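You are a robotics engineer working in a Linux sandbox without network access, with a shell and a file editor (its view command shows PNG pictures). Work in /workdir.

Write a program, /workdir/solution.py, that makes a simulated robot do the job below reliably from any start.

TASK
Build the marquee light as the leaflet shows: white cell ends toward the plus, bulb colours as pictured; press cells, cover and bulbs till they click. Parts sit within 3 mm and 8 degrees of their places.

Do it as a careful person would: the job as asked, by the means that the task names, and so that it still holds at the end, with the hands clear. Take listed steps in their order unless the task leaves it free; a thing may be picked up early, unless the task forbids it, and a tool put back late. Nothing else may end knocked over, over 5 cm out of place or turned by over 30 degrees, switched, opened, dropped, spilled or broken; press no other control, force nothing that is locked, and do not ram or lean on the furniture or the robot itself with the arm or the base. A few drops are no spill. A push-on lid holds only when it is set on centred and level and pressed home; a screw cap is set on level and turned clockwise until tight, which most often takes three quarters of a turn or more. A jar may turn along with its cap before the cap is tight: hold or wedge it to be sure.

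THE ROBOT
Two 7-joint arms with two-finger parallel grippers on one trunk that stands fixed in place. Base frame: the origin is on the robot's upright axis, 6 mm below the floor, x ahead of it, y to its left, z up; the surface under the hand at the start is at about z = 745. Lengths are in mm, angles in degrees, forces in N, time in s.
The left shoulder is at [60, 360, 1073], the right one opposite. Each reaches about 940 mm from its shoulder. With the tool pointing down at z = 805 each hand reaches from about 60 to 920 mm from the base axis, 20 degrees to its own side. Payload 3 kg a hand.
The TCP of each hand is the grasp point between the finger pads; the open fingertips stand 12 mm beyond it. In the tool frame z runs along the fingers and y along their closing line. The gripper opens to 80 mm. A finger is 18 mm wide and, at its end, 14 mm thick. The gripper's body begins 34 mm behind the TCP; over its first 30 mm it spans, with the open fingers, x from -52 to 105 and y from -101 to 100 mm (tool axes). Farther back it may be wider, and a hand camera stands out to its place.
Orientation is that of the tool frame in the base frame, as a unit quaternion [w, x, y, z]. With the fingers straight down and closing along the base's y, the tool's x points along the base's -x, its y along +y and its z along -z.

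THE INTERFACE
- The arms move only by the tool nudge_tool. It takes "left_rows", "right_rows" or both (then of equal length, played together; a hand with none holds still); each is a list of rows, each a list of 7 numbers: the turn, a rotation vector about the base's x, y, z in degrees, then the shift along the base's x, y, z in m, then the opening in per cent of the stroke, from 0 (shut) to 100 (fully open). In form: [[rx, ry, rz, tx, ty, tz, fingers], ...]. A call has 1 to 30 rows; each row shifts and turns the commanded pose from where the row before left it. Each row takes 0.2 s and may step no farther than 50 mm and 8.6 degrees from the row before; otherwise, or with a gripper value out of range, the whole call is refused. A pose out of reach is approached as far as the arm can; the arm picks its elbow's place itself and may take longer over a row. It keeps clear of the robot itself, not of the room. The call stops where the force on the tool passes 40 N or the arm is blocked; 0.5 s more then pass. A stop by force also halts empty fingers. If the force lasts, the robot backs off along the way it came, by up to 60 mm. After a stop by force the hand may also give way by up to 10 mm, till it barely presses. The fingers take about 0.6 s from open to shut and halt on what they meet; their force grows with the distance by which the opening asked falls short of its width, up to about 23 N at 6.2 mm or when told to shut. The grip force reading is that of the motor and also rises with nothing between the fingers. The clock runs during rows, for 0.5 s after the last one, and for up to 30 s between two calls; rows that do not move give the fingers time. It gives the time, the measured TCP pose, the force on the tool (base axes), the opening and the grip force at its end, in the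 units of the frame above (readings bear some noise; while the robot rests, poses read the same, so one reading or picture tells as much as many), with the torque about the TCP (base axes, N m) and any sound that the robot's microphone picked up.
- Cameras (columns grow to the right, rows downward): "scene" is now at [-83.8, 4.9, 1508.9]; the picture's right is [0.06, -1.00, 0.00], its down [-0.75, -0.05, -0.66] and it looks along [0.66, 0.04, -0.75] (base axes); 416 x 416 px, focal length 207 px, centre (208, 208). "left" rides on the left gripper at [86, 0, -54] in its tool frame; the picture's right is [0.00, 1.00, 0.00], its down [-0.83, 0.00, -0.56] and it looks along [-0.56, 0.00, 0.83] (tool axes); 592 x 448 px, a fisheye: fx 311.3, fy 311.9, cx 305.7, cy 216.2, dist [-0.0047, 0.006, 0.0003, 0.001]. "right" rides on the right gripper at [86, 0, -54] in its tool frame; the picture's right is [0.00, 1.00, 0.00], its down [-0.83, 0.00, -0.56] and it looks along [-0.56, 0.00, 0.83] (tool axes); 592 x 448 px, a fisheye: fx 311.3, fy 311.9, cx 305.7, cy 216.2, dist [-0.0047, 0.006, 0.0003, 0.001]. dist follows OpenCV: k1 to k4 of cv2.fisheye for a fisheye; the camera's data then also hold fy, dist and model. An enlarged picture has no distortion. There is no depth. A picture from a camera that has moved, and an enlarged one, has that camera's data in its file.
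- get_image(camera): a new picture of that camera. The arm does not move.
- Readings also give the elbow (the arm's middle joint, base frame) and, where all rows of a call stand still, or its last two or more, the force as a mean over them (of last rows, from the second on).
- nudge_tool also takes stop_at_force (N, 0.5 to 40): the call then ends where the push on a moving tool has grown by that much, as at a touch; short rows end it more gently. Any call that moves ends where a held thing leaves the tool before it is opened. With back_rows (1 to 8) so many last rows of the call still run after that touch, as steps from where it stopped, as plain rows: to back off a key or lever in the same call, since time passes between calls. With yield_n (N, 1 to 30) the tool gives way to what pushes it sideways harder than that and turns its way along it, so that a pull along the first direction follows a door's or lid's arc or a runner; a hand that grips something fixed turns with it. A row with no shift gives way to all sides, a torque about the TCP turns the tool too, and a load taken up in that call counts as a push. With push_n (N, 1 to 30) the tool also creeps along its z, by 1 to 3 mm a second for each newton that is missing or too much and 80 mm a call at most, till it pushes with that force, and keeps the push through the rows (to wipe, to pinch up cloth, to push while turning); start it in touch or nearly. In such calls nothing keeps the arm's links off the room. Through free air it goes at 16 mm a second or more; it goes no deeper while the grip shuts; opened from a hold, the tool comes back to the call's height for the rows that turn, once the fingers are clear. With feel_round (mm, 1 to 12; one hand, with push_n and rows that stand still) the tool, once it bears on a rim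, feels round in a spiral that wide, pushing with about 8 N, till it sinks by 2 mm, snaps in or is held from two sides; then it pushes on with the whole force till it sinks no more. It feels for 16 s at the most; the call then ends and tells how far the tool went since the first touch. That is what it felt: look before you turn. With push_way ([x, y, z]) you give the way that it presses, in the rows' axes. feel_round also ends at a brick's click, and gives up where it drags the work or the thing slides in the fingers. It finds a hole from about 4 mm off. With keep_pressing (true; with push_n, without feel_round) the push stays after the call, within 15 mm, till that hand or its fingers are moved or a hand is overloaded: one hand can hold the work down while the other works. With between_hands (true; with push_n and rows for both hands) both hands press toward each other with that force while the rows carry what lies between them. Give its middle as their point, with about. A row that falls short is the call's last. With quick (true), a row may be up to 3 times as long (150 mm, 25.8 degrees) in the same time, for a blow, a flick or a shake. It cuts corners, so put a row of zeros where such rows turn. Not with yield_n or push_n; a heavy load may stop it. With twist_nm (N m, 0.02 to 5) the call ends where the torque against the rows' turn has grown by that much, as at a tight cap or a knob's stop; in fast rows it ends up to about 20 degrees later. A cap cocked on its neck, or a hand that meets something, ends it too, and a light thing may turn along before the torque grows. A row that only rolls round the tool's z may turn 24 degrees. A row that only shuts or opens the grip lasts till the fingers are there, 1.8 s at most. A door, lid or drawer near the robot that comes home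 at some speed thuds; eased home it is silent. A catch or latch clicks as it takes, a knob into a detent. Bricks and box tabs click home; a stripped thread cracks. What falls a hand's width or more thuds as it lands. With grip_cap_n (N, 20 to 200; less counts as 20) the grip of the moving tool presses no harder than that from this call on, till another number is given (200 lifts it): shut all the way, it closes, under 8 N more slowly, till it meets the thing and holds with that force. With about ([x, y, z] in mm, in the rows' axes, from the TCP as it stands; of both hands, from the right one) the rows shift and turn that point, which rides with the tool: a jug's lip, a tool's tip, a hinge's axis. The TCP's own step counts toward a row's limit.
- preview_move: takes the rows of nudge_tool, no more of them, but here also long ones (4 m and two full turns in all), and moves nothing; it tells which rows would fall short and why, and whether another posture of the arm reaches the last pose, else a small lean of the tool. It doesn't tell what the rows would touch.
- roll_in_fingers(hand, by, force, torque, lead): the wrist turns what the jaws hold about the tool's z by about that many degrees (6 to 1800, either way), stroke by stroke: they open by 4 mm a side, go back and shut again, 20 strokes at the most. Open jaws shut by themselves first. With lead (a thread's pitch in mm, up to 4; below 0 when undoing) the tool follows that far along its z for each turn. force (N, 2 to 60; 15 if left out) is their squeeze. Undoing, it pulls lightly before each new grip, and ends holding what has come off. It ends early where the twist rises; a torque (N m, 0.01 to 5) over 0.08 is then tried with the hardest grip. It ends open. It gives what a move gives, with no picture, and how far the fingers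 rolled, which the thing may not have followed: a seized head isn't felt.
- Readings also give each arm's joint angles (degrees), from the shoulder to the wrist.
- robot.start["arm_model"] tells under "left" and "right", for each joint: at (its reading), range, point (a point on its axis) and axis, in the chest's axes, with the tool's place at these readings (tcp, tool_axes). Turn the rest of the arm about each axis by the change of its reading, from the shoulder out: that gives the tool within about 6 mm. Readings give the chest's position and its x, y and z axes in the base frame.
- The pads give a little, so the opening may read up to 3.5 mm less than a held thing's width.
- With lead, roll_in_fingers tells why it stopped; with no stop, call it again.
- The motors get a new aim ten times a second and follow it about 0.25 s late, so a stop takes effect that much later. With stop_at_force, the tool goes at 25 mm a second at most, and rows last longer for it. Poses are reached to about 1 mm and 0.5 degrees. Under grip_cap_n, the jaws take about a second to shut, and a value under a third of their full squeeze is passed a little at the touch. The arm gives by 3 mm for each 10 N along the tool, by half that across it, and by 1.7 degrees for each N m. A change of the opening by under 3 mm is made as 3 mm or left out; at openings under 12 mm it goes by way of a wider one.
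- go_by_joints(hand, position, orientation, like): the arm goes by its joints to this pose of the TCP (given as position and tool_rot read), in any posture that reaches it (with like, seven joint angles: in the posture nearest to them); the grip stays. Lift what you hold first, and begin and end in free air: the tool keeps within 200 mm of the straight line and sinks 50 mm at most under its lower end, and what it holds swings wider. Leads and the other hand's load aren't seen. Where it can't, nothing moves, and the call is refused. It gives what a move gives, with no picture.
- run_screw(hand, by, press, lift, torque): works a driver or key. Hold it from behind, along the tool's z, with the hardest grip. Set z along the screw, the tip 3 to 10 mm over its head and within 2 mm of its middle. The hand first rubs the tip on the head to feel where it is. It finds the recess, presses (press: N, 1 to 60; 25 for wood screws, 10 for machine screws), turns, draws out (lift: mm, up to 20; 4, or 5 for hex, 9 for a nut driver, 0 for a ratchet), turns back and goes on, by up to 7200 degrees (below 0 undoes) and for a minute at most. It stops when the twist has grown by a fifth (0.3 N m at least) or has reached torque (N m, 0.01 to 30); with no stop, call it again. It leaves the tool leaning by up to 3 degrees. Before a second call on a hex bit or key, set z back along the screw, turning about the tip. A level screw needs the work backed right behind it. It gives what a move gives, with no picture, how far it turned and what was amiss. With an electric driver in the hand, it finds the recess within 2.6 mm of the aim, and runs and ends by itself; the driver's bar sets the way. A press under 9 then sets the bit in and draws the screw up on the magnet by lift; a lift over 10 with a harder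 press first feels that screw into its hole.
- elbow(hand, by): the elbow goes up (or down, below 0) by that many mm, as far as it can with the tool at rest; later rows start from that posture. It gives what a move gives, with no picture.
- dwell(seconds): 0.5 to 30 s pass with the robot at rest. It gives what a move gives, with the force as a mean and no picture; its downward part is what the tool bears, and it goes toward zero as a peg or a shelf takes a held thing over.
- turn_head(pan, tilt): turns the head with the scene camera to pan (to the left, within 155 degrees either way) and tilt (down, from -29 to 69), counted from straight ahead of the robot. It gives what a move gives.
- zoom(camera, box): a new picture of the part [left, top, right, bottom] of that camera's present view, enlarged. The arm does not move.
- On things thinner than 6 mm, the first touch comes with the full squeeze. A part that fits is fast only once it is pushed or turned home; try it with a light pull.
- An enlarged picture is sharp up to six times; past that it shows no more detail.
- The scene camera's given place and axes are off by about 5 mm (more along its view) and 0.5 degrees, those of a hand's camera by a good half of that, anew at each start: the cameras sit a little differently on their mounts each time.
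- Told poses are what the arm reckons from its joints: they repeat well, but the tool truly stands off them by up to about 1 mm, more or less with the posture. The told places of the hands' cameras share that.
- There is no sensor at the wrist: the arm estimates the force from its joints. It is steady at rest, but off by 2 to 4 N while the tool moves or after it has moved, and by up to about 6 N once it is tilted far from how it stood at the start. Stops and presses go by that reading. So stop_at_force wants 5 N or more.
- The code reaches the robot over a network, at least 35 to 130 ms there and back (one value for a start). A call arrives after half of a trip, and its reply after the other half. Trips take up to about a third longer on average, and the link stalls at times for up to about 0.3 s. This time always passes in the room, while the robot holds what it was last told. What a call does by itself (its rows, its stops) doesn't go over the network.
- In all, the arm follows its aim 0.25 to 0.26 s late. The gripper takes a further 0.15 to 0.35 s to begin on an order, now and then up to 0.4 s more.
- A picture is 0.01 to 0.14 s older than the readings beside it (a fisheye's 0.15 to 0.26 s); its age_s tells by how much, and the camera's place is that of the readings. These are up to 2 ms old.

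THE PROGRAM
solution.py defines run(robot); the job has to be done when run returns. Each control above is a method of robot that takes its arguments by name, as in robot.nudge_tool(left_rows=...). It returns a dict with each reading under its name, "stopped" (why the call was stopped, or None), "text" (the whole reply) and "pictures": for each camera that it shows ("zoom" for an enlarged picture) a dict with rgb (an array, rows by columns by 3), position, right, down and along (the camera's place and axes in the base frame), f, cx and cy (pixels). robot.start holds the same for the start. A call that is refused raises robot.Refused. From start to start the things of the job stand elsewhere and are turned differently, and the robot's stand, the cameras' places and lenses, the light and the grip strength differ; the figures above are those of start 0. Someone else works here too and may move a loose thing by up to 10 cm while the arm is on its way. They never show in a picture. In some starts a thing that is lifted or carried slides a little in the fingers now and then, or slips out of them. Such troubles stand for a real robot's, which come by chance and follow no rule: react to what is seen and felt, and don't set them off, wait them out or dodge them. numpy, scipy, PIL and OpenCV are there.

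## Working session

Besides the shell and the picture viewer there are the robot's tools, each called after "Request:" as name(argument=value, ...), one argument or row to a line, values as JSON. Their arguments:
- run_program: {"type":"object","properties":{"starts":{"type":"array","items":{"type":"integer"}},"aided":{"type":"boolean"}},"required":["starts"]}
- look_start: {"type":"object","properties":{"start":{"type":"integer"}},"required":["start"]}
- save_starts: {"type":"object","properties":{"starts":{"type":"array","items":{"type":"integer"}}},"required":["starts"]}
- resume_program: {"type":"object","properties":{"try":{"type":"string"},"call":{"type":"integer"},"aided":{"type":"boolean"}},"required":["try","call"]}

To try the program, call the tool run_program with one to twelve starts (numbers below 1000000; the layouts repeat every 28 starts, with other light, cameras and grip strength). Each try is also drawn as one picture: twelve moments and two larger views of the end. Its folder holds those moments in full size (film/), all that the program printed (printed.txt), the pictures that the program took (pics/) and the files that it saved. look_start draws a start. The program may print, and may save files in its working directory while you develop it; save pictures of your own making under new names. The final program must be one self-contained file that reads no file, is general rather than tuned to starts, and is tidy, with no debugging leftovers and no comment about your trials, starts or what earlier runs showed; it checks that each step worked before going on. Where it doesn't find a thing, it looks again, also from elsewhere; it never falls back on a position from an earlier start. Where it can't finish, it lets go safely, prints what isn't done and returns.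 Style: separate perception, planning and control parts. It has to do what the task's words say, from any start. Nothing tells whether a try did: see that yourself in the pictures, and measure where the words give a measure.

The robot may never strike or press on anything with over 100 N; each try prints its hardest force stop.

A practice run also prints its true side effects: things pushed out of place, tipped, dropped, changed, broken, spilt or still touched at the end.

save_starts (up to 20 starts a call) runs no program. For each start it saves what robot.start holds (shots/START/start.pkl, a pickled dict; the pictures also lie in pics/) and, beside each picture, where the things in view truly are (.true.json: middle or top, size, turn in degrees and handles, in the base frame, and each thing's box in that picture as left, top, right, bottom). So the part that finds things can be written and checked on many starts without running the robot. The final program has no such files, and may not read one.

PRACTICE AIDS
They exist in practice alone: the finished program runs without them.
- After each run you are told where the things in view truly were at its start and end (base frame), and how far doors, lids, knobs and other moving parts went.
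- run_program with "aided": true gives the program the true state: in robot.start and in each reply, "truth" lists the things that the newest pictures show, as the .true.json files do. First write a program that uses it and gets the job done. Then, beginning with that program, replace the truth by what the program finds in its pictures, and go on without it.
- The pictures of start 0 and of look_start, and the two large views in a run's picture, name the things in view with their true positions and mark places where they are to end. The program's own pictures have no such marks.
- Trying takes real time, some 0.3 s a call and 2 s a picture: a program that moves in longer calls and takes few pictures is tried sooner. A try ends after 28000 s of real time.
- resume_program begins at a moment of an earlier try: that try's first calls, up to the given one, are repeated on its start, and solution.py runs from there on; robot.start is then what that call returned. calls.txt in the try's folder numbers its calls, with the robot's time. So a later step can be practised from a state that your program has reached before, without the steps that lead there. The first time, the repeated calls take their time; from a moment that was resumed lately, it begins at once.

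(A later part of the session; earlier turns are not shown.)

```bash
cd /workdir && cat src/g_job.py
```

```text
# ======================================================================================
# The job
# ======================================================================================

TRIES_PER_PART, MOST_SURVEYS = 9, 5
CLOSE_UP = 150      # half the width, in pixels, of what is enlarged from near by
PROBES = np.array([*product((0, 1, -1, 2, -2), [0]), *product((.5, -.5, 1.5, -1.5), (.87, -.87))])


class Unfinished(Exception):
    """The job can't be taken any further."""


class Job:
    def __init__(self, robot):
        self.robot = robot
        self.arms = [Arm(robot, side) for side in ('left', 'right')]
        self.facing = robot.start['head pan, tilt'][0]
        self.world = None
        self.busy = None            # the arm that is over the table; the other one waits aside
        self.transfer = None        # what it is carrying
        self.handled = None
        self.surveys = 0
        self.board_place = np.zeros(2)      # where the board was last judged to be in reach

    def waiting_pose(self, arm):
        azimuth = self.facing - 40 * arm.sense
        return pose_of(*arm.shoulder + 420 * direction(azimuth), USUAL_TABLE + 255, azimuth)

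    def use(self, arm):
        if self.busy not in (None, arm):
            self.busy.travel(self.world, self.waiting_pose(self.busy))
        self.busy = arm
        return arm

    def arm_for(self, target):
        return self.use(min(self.arms, key=lambda arm: max(arm.distance(target), 680) - 40 * (arm is self.busy)))

    # Looking

    def get_bearings(self):
        """Finds the board, calibrates both hands' cameras on it and takes stock of the table."""
        for _ in range(3):
            with suppress(Setback):
                for arm in self.arms:
                    arm.go(self.waiting_pose(arm))
                self.world = World(pose_of(*self.spot_board()[:2], USUAL_TABLE))
                for arm in sorted(self.arms, key=lambda arm: -arm.distance(self.world.board.pose)):
                    self.calibrate(self.use(arm))
                self.survey()
                self.inspect_board()
                return
        raise Unfinished('the board could not be measured')

    def spot_board(self):
        for turn in (0, 35, -35):
            if turn:
                self.robot.turn_head(pan=self.facing + turn, tilt=50)
            place = board_in_scene(self.robot.get_image(camera='scene')['pictures']['scene'])
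            if place is not None:
                return place
        raise Unfinished('the board is nowhere to be seen')

    def calibrate(self, arm):
        target, views = self.world.board.pose + BOARD_TOP * UP, []
        for height, turn, far in ((330, -60 * arm.sense, 540), (330, 70 * arm.sense, 540), (340, 0, 600)):
            arm.go(vantage(arm, target, height, turn, far))
            views.append(arm.picture_of(target, 185))
        board = find_board(views[-1:], target)
        if board is None:
            raise Setback('the board is no longer where it was')
        arm.mount, board = calibrate([arm.picture(PAD_BOX), *views], board)
        arm.gains = colour_gains(views, board)
        self.world = World(board)

    def survey(self):
        """Looks over the whole table from high up, each time from somewhat other places."""
        if self.surveys == MOST_SURVEYS:
            raise Unfinished('a part is nowhere to be seen')
        frame = pose_of(*self.world.board.pose[:3], self.facing)
        spots = np.array([(ahead, side * aside, 0.) for side in (1, -1)
                          for ahead, aside in ((-130, 150), (130, 150), (130, 450), (-130, 450))])
        spots[:, :2] += 50 * direction(90 * self.surveys) * (self.surveys > 0)
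        self.surveys += 1
        views = []
        for arm in sorted(self.arms, key=lambda arm: arm is not self.busy):
            for target in to_world(frame, spots):
                if arm is min(self.arms, key=lambda other: other.distance(target)):
                    pose = vantage(self.use(arm), target, 470)
                    if arm.aim[2] < self.world.table + 200:
                        arm.travel(self.world, level(arm.within(pose, 340, 500)) - 120 * UP)
                    arm.go(pose)
                    views.append(arm.picture_of(target, 230))
        board = find_board(views, self.world.board.pose + BOARD_TOP * UP)
        if board is not None and length(difference(board, self.world.board.pose)) > 6:
            self.world.move_board(board)
        top = self.world.take_in(views, frame[:2] - (420, 750), frame[:2] + (450, 750), self.world.things)
        self.world.map_room(top)

    def look_at(self, target, radius=125., turn=0., sought=()):
        """Takes a close look and brings what is known of that part of the table up to date."""
        arm = self.arm_for(target)
        arm.opening = 0 if arm.holding else FULL_OPENING
        arm.travel(self.world, close_vantage(self.world, arm, target[:3], turn))
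        view = arm.picture_of(target, radius)
        self.world.take_in([view], target[:2] - radius - 40, target[:2] + radius + 40, sought)
        return view

    def inspect_board(self):
        """Finds the board again, and checks that what was fitted sits in its place."""
        for radius, turn in ((175, 0), (280, 30)):
            view = self.look_at(self.world.board.pose, radius, turn)
            if not self.world.follow_board(view):
                board = find_board([view], self.world.board.pose + BOARD_TOP * UP)
                if board is None:
                    continue
                self.world.move_board(board)
                if not self.world.follow_board(view):
                    continue
            self.world.check_seats(view)
            return
        self.survey()

    # Handling

    def close_in(self, thing, transfer):
        """Hovers over the thing and corrects the grasp by a picture from there; False if it needs a new plan."""
        arm, grasp = self.use(transfer.arm), transfer.grasp
        arm.opening = transfer.opening
        arm.travel(self.world, hover_over(self.world, grasp.tool))
        view = arm.picture_of(thing.pose, thing.kind.size + 15, CLOSE_UP)
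        pose, support = self.world.refine(thing.kind, thing.pose, view)
        other, other_support = self.world.identify(thing.kind, thing.pose, view)
        if other_support > support + .1:
            pose, support = other, other_support
        if support < LEAST_SUPPORT:
            thing.failed.append(grasp.tool)
            raise Setback(f'the {thing.kind.name} is not where it was')
        shift = difference(pose, thing.pose)
        transfer.grasp = replace(grasp, tool=carried(grasp.tool, thing.pose, thing.pose + level(shift)),
                                 part=carried(grasp.part, thing.pose, pose))
        thing.pose = pose
        return length(shift[:3]) < 5 and abs(shift[YAW]) < 12

    def grip(self, thing, transfer):
        arm, grasp = transfer.arm, transfer.grasp
        thing.failed.append(grasp.tool)
        arm.lower_to(grasp.tool)
        arm.set_fingers(0)
        if not arm.holding or grasp.firm and abs(arm.read('grip_width') + 1 - grasp.width) > 2.5:
            arm.set_fingers(transfer.opening)
            raise Setback(f'the fingers missed the {thing.kind.name}')
        self.transfer = transfer

    def take(self, thing, seats):
        """Lifts the thing, or else a neighbour that is in the fingers' way."""
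        for _ in range(3):
            self.handled, transfer = plan_next_move(self.world, self.arms, thing, seats)
            if transfer is None:
                break
            if self.close_in(self.handled, transfer):
                self.grip(self.handled, transfer)
                transfer.arm.go(hover_over(self.world, transfer.grasp.tool), pace=2 * NEAR_PACE)
                return
        thing.failed.append(thing.pose)
        raise Setback(f'there is no way to take the {thing.kind.name}')

    def carry_over(self, thing, goal):
        """Carries the held thing to near a goal, where the hand stays upright."""
        arm, grasp = self.transfer.arm, self.transfer.grasp
        reach = length(to_world(grasp.part, at_height(thing.kind.outline, 0)) - grasp.tool[:3]).max()
        room, tool = max(130, reach + 25), grasp.tool_for(goal)
        arm.travel(self.world, upright_near(self.world, arm, tool, room), room)
        if not arm.holding:
            raise Setback(f'the {thing.kind.name} slipped out')
        return hover_over(self.world, tool)

    def measure_held(self, thing):
        """The grasp as it is now, from a picture of the thing in the fingers."""
        arm, grasp = self.transfer.arm, self.transfer.grasp
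        guess = self.held_pose()
        pose, support = measure_in_hand(thing.kind, guess, arm.picture_of(guess, thing.kind.size + 10, CLOSE_UP))
        if support < LEAST_SUPPORT:
            raise Setback(f'the {thing.kind.name} has shifted in the fingers')
        return replace(grasp, tool=arm.pose, part=pose)

    def held_pose(self):
        return carried(self.transfer.grasp.part, self.transfer.grasp.tool, self.transfer.arm.pose)

    def picture_of_seat(self, thing):
        view = self.transfer.arm.picture_of(self.world.on_board(self.transfer.seat), 200, CLOSE_UP + 30)
        view.hide_thing(thing.kind, self.held_pose())
        return view

    def let_go(self, thing, gap):
        arm = self.transfer.arm
        thing.pose, self.transfer = self.held_pose(), None
        arm.set_fingers(arm.read('grip_width') + 1 + gap)
        arm.go(hover_over(self.world, arm.aim), pace=2 * NEAR_PACE)

    def lay_down(self, thing, goal):
        self.transfer.arm.go(self.carry_over(thing, goal))
        with suppress(Setback):
            self.transfer.arm.lower_to(self.transfer.grasp.tool_for(goal) + UP)
        self.let_go(thing, PICK_GAP)

    def bring_board_near(self):
        """Slides the board nearer if it has turned up where some of its open seats are hard to reach."""
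        start = self.world.board.pose
        if length(start[:2] - self.board_place) < 15:
            return
        handle, transfer = plan_board_shift(self.world, self.arms)
        if transfer is None:
            self.board_place = start[:2]
            return
        goal = carried(start, handle.pose, transfer.goal)
        if not self.close_in(handle, transfer):
            raise Setback('the board is no longer where it was')
        self.grip(handle, transfer)
        with suppress(Setback):
            transfer.arm.go(transfer.grasp.tool_for(transfer.goal), pace=FINE_PACE)
        self.let_go(handle, PICK_GAP)
        self.board_place = goal[:2]
        self.world.move_board(goal)
        self.inspect_board()

    def line_up(self, thing):
        """Hovers over the seat; gives the tool pose at which the held part sits in it, from pictures of both."""
        arm, seat = self.transfer.arm, self.transfer.seat
        hover = self.carry_over(thing, self.world.on_board(seat))
        from_afar = self.picture_of_seat(thing)
        arm.go(hover)
        if not self.world.follow_board(from_afar, self.picture_of_seat(thing)):
            self.inspect_board()
            raise Setback('the board is no longer where it was')
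        tool = self.measure_held(thing).tool_for(self.world.on_board(seat))
        if not can_reach(self.world, arm, tool + UP, arm.read('grip_width') + 5, thing):
            raise Setback(f'the {thing.kind.name} sits too far askew in the fingers')
        return tool

    def insert(self, thing):
        """Lowers the held part into its seat, trying places round about if it bears on the rim."""
        kind, tool = thing.kind, self.line_up(thing)
        for place in to_world(level(tool), at_height(PROBES * (1.9 if kind in BULBS else 1.1), 0)):
            home = self.transfer.arm.feel_in(np.hstack([place, tool[3:]]), kind.depth, kind.catch)
            if home is not None:
                return home
        raise Setback(f'the {kind.name} does not go in')

    def press_home(self, thing):
        """Presses on a part that is in its seat but hasn't clicked, with the shut fingertips."""
        top = thing.pose[:3] + thing.kind.blocks[0, 4] * UP[:3]
        plan = plan_press(self.world, self.arms, thing, top)
        if plan is None:
            return False
        arm, tool = plan
        self.use(arm).opening = 0
        arm.travel(self.world, hover_over(self.world, tool))
        arm.clicked = False
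        arm.settle(tool + 12 * UP)
        with suppress(Setback):
            arm.move(tool + UP, pace=1, stop_at_force=10)
        arm.press(arm.aim, 31)
        arm.go(hover_over(self.world, tool), pace=2 * NEAR_PACE)
        return arm.clicked

    def fit(self, thing):
        arm, seat = self.transfer.arm, self.transfer.seat
        arm.press(self.insert(thing), 21 if thing.kind.catch else 5)
        with suppress(Setback):
            self.let_go(thing, RELEASE_GAP)
        thing.seat, thing.home = seat, arm.clicked or not thing.kind.catch
        self.inspect_board()
        for _ in range(2):
            if thing.seat is not None and not thing.home:
                thing.home = self.press_home(thing)
                self.inspect_board()

    def recover(self, thing):
        """After a setback: puts down what the hand still holds, and sees where things are now."""
        arm, transfer = self.busy, self.transfer
        if transfer and arm.holding:
            self.lay_down(thing, plan_set_down(self.world, self.arms, thing, transfer))
        elif transfer:
            self.transfer = None
            self.world.forget(thing)
            self.look_at(pose_of(*arm.pose[:2], self.world.table), 220)
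            if self.world.missing(thing.kind):
                self.survey()
        self.inspect_board()

    # The leaflet's steps

    def advance(self, kind, seats):
        """Brings one part of a kind a step nearer to its seat."""
        if not self.world.loose(kind):
            self.survey()
            return
        thing = min(self.world.loose(kind), key=lambda t: (len(t.failed), length((t.pose - self.world.board.pose)[:2])))
        turn = (0, 35, -35)[(len(thing.failed) + self.surveys) % 3]
        self.look_at(thing.pose, max(125, kind.size + 50), turn, [thing])
        if thing not in self.world.things:
            return
        self.take(thing, seats)
        if self.transfer.seat is None:
            self.lay_down(self.handled, self.transfer.goal)
            self.handled.failed.clear()
        else:
            self.fit(self.handled)

    def fill(self, kind, seats):
        """Does one step of the leaflet."""
        upset, self.surveys = False, 0
        for _ in range(TRIES_PER_PART * (len(seats) + 1)):
            try:
                if upset:
                    self.recover(self.handled)
                    upset = False
                if not self.world.open_seats(seats):
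                    return
                self.bring_board_near()
                self.advance(kind, self.world.open_seats(seats))
            except Setback as setback:
                print(f'Trying again: {setback}')
                upset = True
        raise Unfinished(f'the {kind.name} could not be fitted')

    def withdraw(self):
        """Lets go of what is still held, as low as the hand can go, and takes the hands clear."""
        with suppress(Setback):
            if self.transfer and self.busy.holding:
                self.lay_down(self.handled, plan_set_down(self.world, self.arms, self.handled, self.transfer))
        with suppress(Setback):
            self.use(None)

    def report(self):
        for kind, seats in STEPS:
            fitted = self.world.seated(kind) if self.world else []
            if len(fitted) < len(seats):
                print(f'Not done: {len(seats) - len(fitted)} x {kind.name} not fitted')
            if not all(thing.home for thing in fitted):
                print(f'Not sure: a {kind.name} is in its place, but no click was heard')


def run(robot):
    job = Job(robot)
    try:
        job.get_bearings()
        for kind, seats in STEPS:
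            job.fill(kind, seats)
        print('All parts are in their places.')
    except (Unfinished, Setback, robot.Refused) as reason:
        print(f'Stopping: {reason}')
    job.withdraw()
    job.report()
```

```bash
cd /workdir && ls runs/031_start109/pics | tr '\n' ' '; cat src/f_control.py
```

```text
000_left.json 000_left.png 000_right.json 000_right.png 000_scene.json 000_scene.png 004_scene.json 004_scene.png 006_zoom.json 006_zoom.png 009_zoom.json 009_zoom.png 011_zoom.json 011_zoom.png 012_zoom.json 012_zoom.png 019_zoom.json 019_zoom.png 021_zoom.json 021_zoom.png 024_zoom.json 024_zoom.png 025_zoom.json 025_zoom.png 027_zoom.json 027_zoom.png 030_zoom.json 030_zoom.png 032_zoom.json 032_zoom.png 034_zoom.json 034_zoom.png 039_zoom.json 039_zoom.png 042_zoom.json 042_zoom.png 044_zoom.json 044_zoom.png 046_zoom.json 046_zoom.png 051_zoom.json 051_zoom.png 060_zoom.json 060_zoom.png 069_zoom.json 069_zoom.png 077_zoom.json 077_zoom.png 080_zoom.json 080_zoom.png 081_zoom.json 081_zoom.png 101_zoom.json 101_zoom.png 110_zoom.json 110_zoom.png 115_zoom.json 115_zoom.png 124_zoom.json 124_zoom.png 129_zoom.json 129_zoom.png 133_zoom.json 133_zoom.png 142_zoom.json 142_zoom.png 151_zoom.json 151_zoom.png 153_zoom.json 153_zoom.png 154_zoom.json 154_zoom.png 171_zoom.json 171_zoom.png 179_zoom.json 179_zoom.png 184_zoom.json 184_zoom.png 193_zoom.json 193_zoom.png 195_zoom.json 195_zoom.png 196_zoom.json 196_zoom.png 214_zoom.json 214_zoom.png 217_zoom.json 217_zoom.png 225_zoom.json 225_zoom.png 234_zoom.json 234_zoom.png 236_zoom.json 236_zoom.png 239_zoom.json 239_zoom.png 244_zoom.json 244_zoom.png 246_zoom.json 246_zoom.png 248_zoom.json 248_zoom.png 250_zoom.json 250_zoom.png 252_zoom.json 252_zoom.png 258_zoom.json 258_zoom.png 260_zoom.json 260_zoom.png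 262_zoom.json 262_zoom.png 264_zoom.json 264_zoom.png 268_zoom.json 268_zoom.png 274_zoom.json 274_zoom.png 276_zoom.json 276_zoom.png 278_zoom.json 278_zoom.png 280_zoom.json 280_zoom.png 285_zoom.json 285_zoom.png 288_zoom.json 288_zoom.png 290_zoom.json 290_zoom.png 292_zoom.json 292_zoom.png 297_zoom.json 297_zoom.png 301_zoom.json 301_zoom.png 303_zoom.json 303_zoom.png 305_zoom.json 305_zoom.png 307_zoom.json 307_zoom.png 309_zoom.json 309_zoom.png 315_zoom.json 315_zoom.png 317_zoom.json 317_zoom.png 319_zoom.json 319_zoom.png 321_zoom.json 321_zoom.png 324_zoom.json 324_zoom.png 326_zoom.json 326_zoom.png 328_zoom.json 328_zoom.png 330_zoom.json 330_zoom.png 332_zoom.json 332_zoom.png 337_zoom.json 337_zoom.png 339_zoom.json 339_zoom.png 341_zoom.json 341_zoom.png 344_zoom.json 344_zoom.png 346_zoom.json 346_zoom.png 348_zoom.json 348_zoom.png 350_zoom.json 350_zoom.png 354_zoom.json 354_zoom.png 356_zoom.json 356_zoom.png 358_zoom.json 358_zoom.png 360_zoom.json 360_zoom.png 

# ======================================================================================
# Control
# ======================================================================================

FREE_PACE, CARRY_PACE, NEAR_PACE, FINE_PACE = 45., 30., 8., 2.      # mm a row
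SAG_LENGTH = 1750.      # pushed up, the hand also gives way outward, by its reach over this length
STIR = np.array([pose_of(*spot, 0) for spot in (*arc((0, 0), 1.3, count=7), (0, 0))])
PAD_BOX = [136, 108, 476, 448]


class Setback(Exception):
    """Something didn't go as planned; the job has to look again."""


class Arm(Kinematics):
    """Moves one arm and takes the pictures of its hand's camera."""

    def __init__(self, robot, side):
        super().__init__(robot.start, side)
        self.robot, self.reply = robot, robot.start
        self.lens = robot.start['pictures'][side]
        self.mount, self.gains = np.zeros(6), np.ones(3)
        self.opening = FULL_OPENING
        self.aim = self.pose
        self.clicked = False

    def read(self, name):
        return np.array(self.reply[f'{self.side}_{name}'], float)

    @property
    def pose(self):
        tool = Rotation.from_quat(np.roll(self.read('tool_rot'), -1)).as_matrix()
        return self.unwound([*self.read('position'), *angles(tool @ FINGERS_DOWN)])

    @property
    def holding(self):
        return self.opening == 0 and self.read('grip_width') > 5

    @property
    def lag(self):
        """How far above its aim something holds the hand."""
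        return self.pose[2] - self.aim[2]

    def picture(self, box):
        picture = self.robot.zoom(camera=self.side, box=[int(edge) for edge in box])['pictures']['zoom']
        return View(picture, self.pose[:3], tool_axes(self.pose), self.read('grip_width'), self.mount, self.gains)

    def picture_of(self, target, radius, widest=224):
        ray = unit(((target[:3] - self.pose[:3]) @ tool_axes(self.pose) - CAMERA_PLACE - self.mount[:3]) @ CAMERA_AXES)
        size = np.array(self.lens['rgb'].shape[1::-1])
        half = min(self.lens['f'] * np.arctan(radius / length(target[:3] - self.eye)), widest)
        middle = [self.lens['cx'], self.lens['cy']] + self.lens['f'] * np.arccos(ray[2]) * unit(ray[:2])
        middle = np.clip(middle, half, size - half)
        return self.picture([*(middle - half), *(middle + half)])

    @property
    def eye(self):
        return self.pose[:3] + tool_axes(self.pose) @ CAMERA_PLACE

    def _note(self, reply):
        self.reply = reply
        for sound in re.findall('snap|click|pop', str(reply.get('heard'))):
            self.clicked = sound != 'pop'
        if reply['stopped']:
            self.aim = self.pose
            raise Setback(reply['stopped'])

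    def move(self, *poses, pace=None, **options):
        """Goes through the poses in straight lines."""
        pace = pace or (CARRY_PACE if self.holding else FREE_PACE)
        way = [self.aim]
        for pose in poses:
            change = self.unwound(pose) - way[-1]
            count = int(np.ceil(max(length(change[:3]) / pace, length(change[3:]) / 8, 1)))
            way += list(way[-1] + np.outer(np.arange(1, count + 1) / count, change))
        way = np.array(way)
        turns = Rotation.from_matrix(axes(way[1:]) @ np.swapaxes(axes(way[:-1]), 1, 2)).as_rotvec(degrees=True)
        rows = at_height(np.hstack([turns, np.diff(way[:, :3], axis=0) / 1000]), 100 * self.opening / FULL_OPENING)
        for first in range(0, len(rows), 30):
            self._note(self.robot.nudge_tool(**{f'{self.side}_rows': rows[first:first + 30].tolist()}, **options))
        self.aim = way[-1]

    def go(self, *poses, pace=None):
        """Moves through free air and comes to rest."""
        self.move(*poses, poses[-1], pace=pace)
        if length((self.pose - self.aim)[:3]) > 5:
            self.aim = self.pose
            raise Setback('the arm fell short')

    def settle(self, pose):
        """Goes to a pose and works off the error that the joints' friction leaves."""
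        self.go(pose, pace=NEAR_PACE)
        for _ in range(3):
            error = difference(self.pose, self.aim)
            if length(error[:2]) < .4 and abs(error[2]) < .7 and np.abs(error[3:]).max() < .3:
                break
            self.aim = self.aim + .7 * error
            self.move(pose)

    def set_fingers(self, opening):
        self.opening = min(opening, FULL_OPENING)
        try:
            self.move(self.aim, self.aim)
        except Setback:         # a stop by force also halts the fingers
            self.move(self.aim, self.aim)

    def turn_to(self, pose):
        """Turns the upright hand by its last joint, which also puts the elbow back on top."""
        pose = self.unwound(pose)
        like = self.upright(pose[None])[0]
        orientation = np.roll(Rotation.from_matrix(tool_axes(pose)).as_quat(), 1)
        try:
            self._note(self.robot.go_by_joints(hand=self.side, position=pose[:3].tolist(),
                                               orientation=orientation.tolist(), like=like.tolist()))
            self.aim = self.pose
        except self.robot.Refused:
            self.go(pose)

    def travel(self, world, pose, room=130.):
        """Goes to a pose by way of upright ones that keep clear of everything on the table."""
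        pose = self.unwound(pose)
        way = route(world, self, self.aim, pose, room)
        if self.aim[2] < world.table + HOVER_HEIGHT - 5:
            way = [hover_over(world, self.aim), *way]
        self.go(*way)
        turned = pose_of(*way[-1][:3], pose[YAW])
        if abs(turned[YAW] - self.aim[YAW]) > 15 or np.abs(self.read('joint angles')[[2, 4]]).max() > 6:
            self.turn_to(turned)
        self.go(pose)

    def lower_to(self, pose):
        """Goes straight down, the last part slowly; a touch just short of the pose is the table."""
        self.go(pose + (self.aim[2] - pose[2]) * UP, pose + 30 * UP, pace=2 * NEAR_PACE)
        try:
            self.move(*(pose + height * UP for height in (5, 3.5, 2.4, 1.6, .8, 0)), pace=4, stop_at_force=10)
        except Setback:
            if self.pose[2] > pose[2] + 3:
                raise
            self.move(pose + (self.pose[2] - pose[2] + .8) * UP)

    def press(self, pose, limit):
        """Presses down toward a pose, a little harder each time, till it clicks or the force is at its limit."""
        give = pose_of(*(pose[:2] - self.shoulder) / SAG_LENGTH, 1)
        with suppress(Setback):
            for depth in np.arange(2, 18, 1.5):
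                if self.clicked or self.read('force')[2] > limit or self.pose[2] < pose[2] - 6:
                    break
                self.move(pose + (self.pose[2] - pose[2]) * UP - depth * give, pace=FINE_PACE)
            self.move(pose + (self.pose[2] - pose[2]) * UP - np.clip(self.lag, 0, 1.5) * give)

    def feel_in(self, pose, rim, catch):
        """Lowers a held part toward a pose, stirring if it sticks in the lead-in.

        Gives the pose to press it home at; if it bears on the rim, lifts it off again and gives None.
        """
        self.settle(pose + (rim + 3) * UP)
        self.clicked = False
        for height in np.linspace(rim - 1.5, max(catch - .5, 1), 4):
            self.move(pose + height * UP, pace=FINE_PACE)
            if self.lag > 2.5 and self.pose[2] - pose[2] < rim - .7:
                self.move(*self.aim + STIR, pace=FINE_PACE)
                pose = np.hstack([self.pose[:2], pose[2:]])
            if self.lag > 2.5:
                break
        if self.pose[2] - pose[2] < (rim + catch) / 2 + .2:
            return pose
        self.move(pose + (rim + 3) * UP, pace=NEAR_PACE)
        return None
```

```bash
cd /workdir && cat src/e_planning.py
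```

```text
# ======================================================================================
# Planning: keeping clear
# ======================================================================================

LEAST_CLEARANCE, GOOD_CLEARANCE = 2.5, 9.
HEIGHT_WORTH = 1.8          # heights are known better than places, so a gap above counts for more
TALL_MARGIN = 8.
CARRY_HEIGHT, HOVER_HEIGHT = 105., 78.


def clearance(world, points, ignore=None):
    """Each point's distance from the table and what stands on it, as far as that matters."""
    flat = points.reshape(-1, 3)
    gaps = world.room_at(flat) - TALL_MARGIN + world.daring
    low = np.flatnonzero(flat[:, 2] < world.table + 70)
    for thing in world.things:
        near = low[np.abs(flat[low, :2] - thing.pose[:2]).max(1) < thing.kind.size + GOOD_CLEARANCE]
        if thing is ignore or not len(near):
            continue
        blocks = np.float32(thing.kind.blocks[:1 if thing.standing else None])
        x, y, half_x, half_y, top, corner, bevel = blocks.T
        near = near[flat[near, 2] < thing.pose[2] + top.max() + GOOD_CLEARANCE]
        u, v, w = np.float32(to_local(level(thing.pose), flat[near])).T[..., None]
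        aside = corner_distance(abs(u - x) - half_x, abs(v - y) - half_y, corner)
        above = np.maximum(w - top, HEIGHT_WORTH * (w - top))
        gaps[near] = np.minimum(gaps[near], corner_distance(aside, above, bevel).min(1))
    return np.minimum(gaps + world.daring, HEIGHT_WORTH * (flat[:, 2] - world.table)).reshape(points.shape[:-1])


def corner_distance(a, b, radius):
    """Signed distance from a rounded corner, given the distances from its two faces."""
    a, b = a + radius, b + radius
    return np.hypot(np.maximum(a, 0), np.maximum(b, 0)) + np.minimum(np.maximum(a, b), 0) - radius


def crowding(world, points, ignore=None):
    """For each set of points, a cost that grows as they near things, and is infinite at a touch."""
    gaps = clearance(world, points, ignore)
    cost = np.sqrt((ramp(gaps, GOOD_CLEARANCE, LEAST_CLEARANCE) ** 4).sum(-1))
    return np.where(gaps.min(-1) < LEAST_CLEARANCE, np.inf, 2 * cost)


def hand_at(poses, openings):
    """Points on the hand; those of the fingers are set higher, as they are meant to come near the table."""
    points, spread = hand_points()
    points = (points + np.multiply.outer(openings, spread)) @ np.swapaxes(tool_axes(poses), -1, -2)
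    return points + poses[..., None, :3] + np.outer(np.where(spread[:, 1], 3, -2), UP[:3])


def upright_near(world, arm, poses, room=130.):
    """Poses near the given ones at which the hand points down and is free to turn about."""
    poses = level(arm.within(poses, 340, 720))
    poses[..., 2] = np.maximum(poses[..., 2], world.table + CARRY_HEIGHT)
    for _ in range(12):
        lack = np.maximum(room - world.room_at(poses), 0)
        poses = arm.within(poses, 340, np.maximum(arm.distance(poses) - np.minimum(2 * lack, 30), 340))
    return poses


def hover_over(world, poses):
    poses = np.array(poses)
    poses[..., 2] = np.maximum(poses[..., 2] + 45, world.table + HOVER_HEIGHT)
    return poses


def route(world, arm, start, end, room):
    """Upright poses from near `start` to near `end` on which the hand swings with the arm."""
    ends = upright_near(world, arm, np.array([start, end]), room)
    polar = np.column_stack([arm.azimuth(ends), arm.distance(ends), ends[:, 2]])
    way = [pose_of(*arm.shoulder + radius * direction(azimuth), z, start[YAW] + azimuth - polar[0, 0])
           for azimuth, radius, z in np.linspace(*polar, 2 + int(length(ends[1, :2] - ends[0, :2]) / 85))]
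    return list(upright_near(world, arm, np.array(way), room))


def strain(world, arm, poses, ignore=None):
    """For each pose, a cost that grows toward the arm's limits, and is infinite beyond them."""
    poses = arm.unwound(poses)
    start, hover = upright_near(world, arm, poses), hover_over(world, poses)
    margin, joints = arm.follow([start, hover, poses])
    cost = 3 * ramp(margin, 15, 2) ** 2 + 4 * ramp(joints[:, 3], 70, 30) ** 2
    cost += crowding(world, arm.wrist_points(joints), ignore)
    cost += crowding(world, hand_at((start + hover) / 2, FULL_OPENING / 2), ignore)
    return np.where(margin < 2, np.inf, cost)


def rate(world, arm, poses, openings, thing):
    """How awkward it is for an arm to take or leave `thing` at each of these tool poses."""
    flat, openings = poses.reshape(-1, 6), np.broadcast_to(openings, poses.shape[:-1]).ravel()
    cost = np.where(arm.distance(flat) < 905, 0., np.inf)
    for term in (lambda some: crowding(world, hand_at(flat[some], openings[some]), thing),
                 lambda some: strain(world, arm, flat[some], thing)):
        open_ones = np.flatnonzero(np.isfinite(cost))
        for first in range(0, len(open_ones), 600):
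            cost[open_ones[first:first + 600]] += term(open_ones[first:first + 600])
    return cost.reshape(poses.shape[:-1])


def can_reach(world, arm, pose, opening, thing):
    fits = clearance(world, hand_at(pose, opening), thing).min() > .5
    return fits and np.isfinite(strain(world, arm, pose[None], thing)[0])


def vantage(arm, target, height, turn=0., far=600., back=0.):
    """A tool pose whose camera looks at the target from as straight above as the arm allows."""
    yaw = arm.azimuth(target) + turn
    eye = arm.within([*target[:2] - back * direction(yaw), target[2] + height], 280, far)
    pose = pose_of(*eye, yaw, 20 - np.degrees(np.arctan2((target[:2] - eye[:2]) @ direction(yaw), height)))
    pose[:3] -= tool_axes(pose) @ CAMERA_PLACE
    return pose


def close_vantage(world, arm, target, turn=0.):
    """A vantage for a close look that keeps the hand away from tall things."""
    reaches = range(580 if turn else 630, 300, -20)
    poses = np.array([vantage(arm, target, 260, turn, far, 3 * abs(turn)) for far in reaches])
    roomy = world.room_at(hand_at(poses, FULL_OPENING)).min(1) > 25
    return poses[roomy.argmax() if roomy.any() else -1]


# ======================================================================================
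# Planning: grasps
# ======================================================================================

PICK_GAP, RELEASE_GAP, TIGHT_GAP = 15., 8., 6.
TIP_GAP = 2.2
PITCHES = (0, -12, -24, 22, 36, 50)
STEM_SPOT = (20, 0, -5.8)       # from the middle of a lying bulb's globe


@dataclass(eq=False)
class Grasp:
    tool: np.ndarray        # pose of the hand
    part: np.ndarray        # pose of the thing that it goes with
    width: float
    cost: float
    firm: bool              # good enough to fit the thing with
    style: tuple            # equal for grasps that hold the thing alike

    def tool_for(self, part):
        return carried(self.tool, self.part, part)


def grasp_at(part, anchor, turn, pitch, width, under, cost=0., firm=True, low_side=2.5):
    """Pinches `anchor` of a level part so that the fingertips reach `under` mm below it.

    A leaning hand holds it toward the lower side of its pads.
    """
    tool = pose_of(*to_world(level(part), np.array([anchor]))[0], part[YAW] + turn, pitch)
    cos, sin = direction(abs(pitch))
    across = low_side * ramp(abs(pitch), 0, 24)
    along = FINGERTIP + ((FINGER_HALF_WIDTH - across) * sin - under) / cos
    tool[:3] -= tool_axes(tool) @ [-np.sign(pitch) * across, 0, max(along, 5)]
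    return Grasp(tool, part, width, cost, firm, (*anchor, turn, pitch, low_side, firm))


def lying_bulb_grasps(part):
    """A bulb can be stood up only if the fingers close square to its stem, leaning well over."""
    middle, width, under = (0, 0, 0), 2 * GLOBE_RADIUS, GLOBE_RADIUS - TIP_GAP
    for turn, pitch, cost in ((180, 50, 0), (180, 45, .5), (180, 40, 1.5), (0, -24, 2.5), (0, -29, 3)):
        yield grasp_at(part, middle, turn, pitch, width, under, cost)
    for turn, pitch in product(range(0, 360, 5), PITCHES):
        askew = abs(wrap(2 * turn)) / 2
        if askew <= 45:
            anchor, span, cost = middle, width, abs(pitch) / 40 + (askew / 35) ** 2
        else:
            anchor, span, cost = (6 * ramp(askew, 45, 80), 0, 0), 35, abs(pitch) / 40 + 10 - askew / 18
        yield grasp_at(part, anchor, turn, pitch, span, under, cost, False)
        if pitch == PITCHES[-1]:
            yield grasp_at(part, anchor, turn, pitch, span, under, cost + 6, False, low_side=-.5)
    for turn, pitch in product(range(-40, 41, 2), (50, 53)):    # of a far bulb, only the stem may be in reach
        yield grasp_at(part, STEM_SPOT, turn, pitch, 2 * STEM_RADIUS, 3, 14 + abs(turn) / 8, False, low_side=5.5)


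def standing_bulb_grasps(part):
    for yaw, (turn, pitch) in product(range(0, 360, 15), [(180, 0), (180, -12), (180, -24), (0, 25), (0, 50)]):
        yield grasp_at(pose_of(*part[:3], yaw, 90), (0, 0, 0), turn, pitch, 2 * GLOBE_RADIUS,
                       GLOBE_RADIUS - TIP_GAP, abs(pitch) / 25)


def pinches(kind):
    """Where a flat or long part can be pinched: (anchor, closing direction, width, cost, firm)."""
    if kind is CELL:
        return ([((x, 0, 0), 90, 14, abs(x) / 6, x == 0) for x in (0, -10, 10, -18, 18)]
                + [((0, y, 0), 0, 50, 3 + abs(y) / 2, False) for y in (0, -4, 4, -7, 7)])
    if kind is BOARD:
        pairs = [SOCKETS[first:first + 2] for first in (0, 1, 2, 8, 9, 10)]
        return [((*(a + b) / 2, BOARD_TOP + 8), heading(a - b), length(a - b) + 16, length(a + b) / 60, True)
                for a, b in pairs]
    if kind is COVER:
        return [((x, 0, 10), 90, 29.4, abs(x) / 8, x == 0) for x in (0, -15, 15, -30, 30, -45, 45)]
    if kind is ONE:
        return [((0, y, 7), 0, 36, abs(y - 4) / 8, abs(y - 4) < 25) for y in (4, -8, 16, -20, 28, -35, -50)]
    return [((*43 * direction(angle), 7), angle, 38, abs(angle - 45) / 25, angle > -20)
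            for angle in range(45, -121, -15)]


def askew_grasp(grasp, angle):
    """For a bar that the hand can't get square to: it swings round as the fingers shut."""
    pivot, turn = level(grasp.tool), pose_of(0, 0, 0, angle)
    return Grasp(grasp.tool + turn, carried(grasp.part, pivot, pivot + turn), FULL_OPENING - PICK_GAP,
                 grasp.cost + 15 + abs(angle) / 4, False, (*grasp.style, angle))


def grasps_of(thing):
    if thing.kind in BULBS:
        return list((standing_bulb_grasps if thing.standing else lying_bulb_grasps)(thing.pose))
    grasps = [grasp_at(thing.pose, anchor, closing + side, pitch, width, 7 - TIP_GAP, cost + abs(pitch) / 12, firm, 5.5)
              for (anchor, closing, width, cost, firm), side, pitch in product(pinches(thing.kind), (-90, 90), PITCHES)]
    turns = (-40, -20, 20, 40) if thing.kind in (COVER, ONE) and thing.seat is None else ()
    return grasps + [askew_grasp(grasp, turn) for grasp, turn in product(grasps, turns)]


# ======================================================================================
# Planning: transfers
# ======================================================================================

REGRASP_COST, DEAD_END_COST = 6., 40.
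BOARD_SHIFT, BOARD_TURN = 40., 18.


@dataclass(eq=False)
class Transfer:
    """One arm takes a thing and leaves it at `goal`: in a seat, or on the table for a better grasp."""
    cost: float
    arm: Kinematics = None
    grasp: Grasp = None
    opening: float = FULL_OPENING
    goal: np.ndarray = None
    seat: np.ndarray = None


def cheapest(transfers, count=1):
    return sorted((t for t in transfers if np.isfinite(t.cost)), key=lambda t: t.cost)[:count]


def best_of(transfers):
    return next(iter(cheapest(transfers)), None)


def rate_grasps(world, arm, thing, grasps, parts, gap):
    """Costs of each grasp (rows) with the thing at each of these poses (columns)."""
    tools = np.array([grasp.tool_for(parts) for grasp in grasps]).reshape(len(grasps), len(parts), 6)
    return rate(world, arm, tools, np.array([grasp.width + gap for grasp in grasps])[:, None], thing)


def with_best_goal(world, thing, way, goals, costs):
    costs = costs + rate_grasps(world, way.arm, thing, [way.grasp], goals, PICK_GAP)[0]
    return replace(way, cost=way.cost + costs.min(), goal=goals[costs.argmin()])


def ways_to_take(world, arm, thing):
    """The best feasible grasp of each style, as transfers that lack a goal."""
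    ways = [Transfer(grasp.cost + cost, arm, grasp, grasp.width + gap)
            for grasp in grasps_of(thing) for gap, cost in ((PICK_GAP, 0), (TIGHT_GAP, 3))]
    tools = np.array([way.grasp.tool for way in ways])
    openings = np.array([way.opening for way in ways])
    costs = rate(world, arm, tools, openings, thing)
    least = np.where(hand_points()[1][:, 1], -1, LEAST_CLEARANCE)       # only the fingers may graze the thing itself
    costs[(clearance(world, hand_at(tools, openings + TIGHT_GAP)) < least).any(1)] = np.inf
    for failed in thing.failed:
        costs += 3 * ramp(length(difference(tools, failed)), 40, 10)
    ways = cheapest([replace(way, cost=way.cost + cost) for way, cost in zip(ways, costs)], None)
    return cheapest({way.grasp.style: way for way in reversed(ways)}.values(), None)


def ways_to_seat(world, thing, ways, seats):
    """Completes ways of one arm with the best seat for each; a symmetric part may turn in its seat."""
    ways = [way for way in ways if way.grasp.firm]
    if not ways or not seats:
        return []
    turns = range(0, 360, max(thing.kind.symmetry, 6))
    seats = np.array([seat + pose_of(0, 0, 0, turn) for seat in seats for turn in turns])
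    goals = world.on_board(seats)
    costs = rate_grasps(world, ways[0].arm, thing, [way.grasp for way in ways], goals, RELEASE_GAP)
    return [replace(way, cost=way.cost + row.min(), goal=goals[row.argmin()], seat=seats[row.argmin()])
            for way, row in zip(ways, costs)]


def ways_from_table(world, arm, thing, seats):
    """The ways in which an arm could seat the thing if it lay just right on the open table."""
    lying = Thing(thing.kind, world.lying_pose(thing.kind, (0, 0), 0))
    return ways_to_seat(world, thing, [Transfer(grasp.cost, arm, grasp) for grasp in grasps_of(lying)], seats)


def free_places(world, arms, thing):
    """Poses on the open table at which the thing can be laid down, with a cost for each."""
    kind = thing.kind
    low, high = world.area.min(0)[0], world.area.max(0)[0]
    spots = np.array([spot for spot in product(*map(np.arange, low, high, (15, 15)))
                      if cv2.pointPolygonTest(world.area, np.float32(spot).tolist(), True) > 30])
    places = np.array([[world.lying_pose(kind, spot, yaw) for yaw in range(0, 360, 20)] for spot in spots])
    footprint = np.vstack([resample(rectangle(*b[2:4], b[5], b[:2]), 12)[0] for b in kind.blocks[-12:]])
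    gaps = world.free_space(thing).at(to_world(level(places), at_height(footprint, 0))).min(-1)
    costs = 5 * ramp(gaps, 35, 10) ** 2 + length(spots - world.board.pose[:2])[:, None] / 300
    costs[gaps < 10] = np.inf
    chosen = []
    for spot in np.argsort(costs.min(1) + ramp(np.max([arm.distance(spots) for arm in arms], 0), 700, 900)):
        if np.isfinite(costs[spot].min()) and len(chosen) < 24 and all(length(spots[chosen] - spots[spot]) > 50):
            chosen.append(spot)
    usable = np.isfinite(costs[chosen])
    return places[chosen][usable], costs[chosen][usable]


def ways_by_table(world, arms, thing, takes, seats):
    """Transfers that lay the thing down where one of the arms can take it well and seat it."""
    places, place_costs = free_places(world, arms, thing)
    if not len(places):
        return []
    onward = DEAD_END_COST + np.min([arm.distance(places) for arm in arms], 0) / 50
    for arm in arms:
        for way in cheapest(ways_from_table(world, arm, thing, seats), 2):
            onward = np.minimum(onward, way.cost + rate_grasps(world, arm, thing, [way.grasp], places, PICK_GAP)[0])
    best = np.argsort(onward + place_costs)[:150]
    goals, rest = places[best], (onward + place_costs)[best] + REGRASP_COST
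    if thing.kind not in BULBS:
        slant = thing.pose - level(thing.pose)
        goals = goals + slant + thing.kind.size * np.sin(np.radians(length(slant))) * UP
    return [with_best_goal(world, thing, way, goals, rest) for ways in takes for way in ways[:4]]


def plan_transfer(world, arms, thing, seats):
    """The next move that brings a thing toward one of these seats, or None if there is none."""
    takes = [ways_to_take(world, arm, thing) for arm in arms]
    transfers = [way for ways in takes for way in ways_to_seat(world, thing, ways, seats)]
    if all(transfer.cost > 2 * REGRASP_COST for transfer in transfers):
        transfers += ways_by_table(world, arms, thing, takes, seats)
    return best_of(transfers)


def plan_next_move(world, arms, thing, seats):
    """The thing, or else a neighbour that is in the way, with its transfer; nearer misses come last."""
    others = [other for kind in PARTS for other in world.loose(kind) if other is not thing]
    gaps = {other: length((other.pose - thing.pose)[:2]) - other.kind.size - thing.kind.size for other in others}
    by_fingers, by_hand = (sorted((t for t in others if gaps[t] < gap), key=gaps.get) for gap in (30, 90))
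    for daring, mover in [*product((0, 2, 4), [thing, *by_fingers]), *product([2], by_hand)]:
        transfer = plan_transfer(world.with_daring(daring), arms, mover, seats if mover is thing else [])
        if transfer:
            return mover, transfer
    return thing, None


def plan_set_down(world, arms, thing, transfer):
    """Where to leave a held thing: on the open table, or else where it came from."""
    best = best_of(ways_by_table(world, arms, thing, [[transfer]], []))
    return best.goal if best else thing.pose


def seat_cost(world, arms, kind, seat):
    ways = [way for arm in arms for way in ways_from_table(world, arm, Thing(kind, seat), [seat])]
    return min(DEAD_END_COST, *(way.cost for way in ways))


def plan_board_shift(world, arms):
    """Where open seats are hard to reach: a part of the board, and a transfer that slides it nearer by that."""
    start = world.board.pose
    seats = [(kind, seat) for kind, seats in STEPS for seat in world.open_seats(seats)]
    hard = [entry for entry in seats if seat_cost(world, arms, *entry) > 10]
    if not hard:
        return None, None
    moves = np.array([np.zeros(6)] + [
        pose_of(*steps * BOARD_SHIFT * direction(heading(-start) + aside), 0, turn * BOARD_TURN)
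        for steps, aside, turn in product((1, 2, 3), range(-60, 61, 20), (-1, -.5, 0, .5, 1))])
    goals, cleared = start + moves, world.without_board()
    gaps = cleared.free_space().at(to_world(goals, at_height(resample(BOARD.outline, 10)[0], 0)))
    costs = ramp(gaps, 8, 0).sum(1) + abs(moves[:, YAW]) / 10 + np.maximum(length(moves[:, :2]) - BOARD_SHIFT, 0) / 3
    least = np.inf
    for index in np.argsort(costs):
        world.move_board(goals[index])
        costs[index] += sum(seat_cost(world, arms, *entry) for entry in hard) if costs[index] < least else np.inf
        least = min(least, costs[index])
    world.move_board(start)
    handles = {}
    for handle in [world.board, *world.seated(COVER), *world.seated(ONE)]:
        for way in cheapest((way for arm in arms for way in ways_to_take(world, arm, handle)), 4):
            handles[with_best_goal(cleared, None, way, carried(handle.pose, start, goals), costs)] = handle
    best = best_of(handles)
    return (handles[best], best) if best and costs.argmin() > 0 else (None, None)


def plan_press(world, arms, thing, point):
    """An arm and a tool pose whose shut fingertips rest on a point of the thing, or None."""
    tools = np.array([pose_of(*point, yaw, pitch) for yaw in range(0, 360, 10) for pitch in PITCHES])
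    tools[:, :3] -= FINGERTIP * tool_axes(tools)[..., 2]
    costs = np.array([rate(world, arm, tools, 0., thing) + abs(tools[:, PITCH]) / 10 for arm in arms])
    index, best = np.unravel_index(costs.argmin(), costs.shape)
    return (arms[index], tools[best]) if np.isfinite(costs.min()) else None
```

```bash
cd /workdir && python - <<'E'
import cv2, numpy as np
names='214 217 225 234 236 239 244 246 248 250 252 258'.split()
ims=[]
for n in names:
    im=cv2.imread(f'runs/031_start109/pics/{n}_zoom.png'); im=cv2.resize(im,(400,400)); cv2.putText(im,n,(5,20),0,.7,(255,255,255),2); ims.append(im)
cv2.imwrite('/tmp/m.png',np.vstack([np.hstack(ims[i:i+4]) for i in (0,4,8)]))
E
```

```text
(no output)
```

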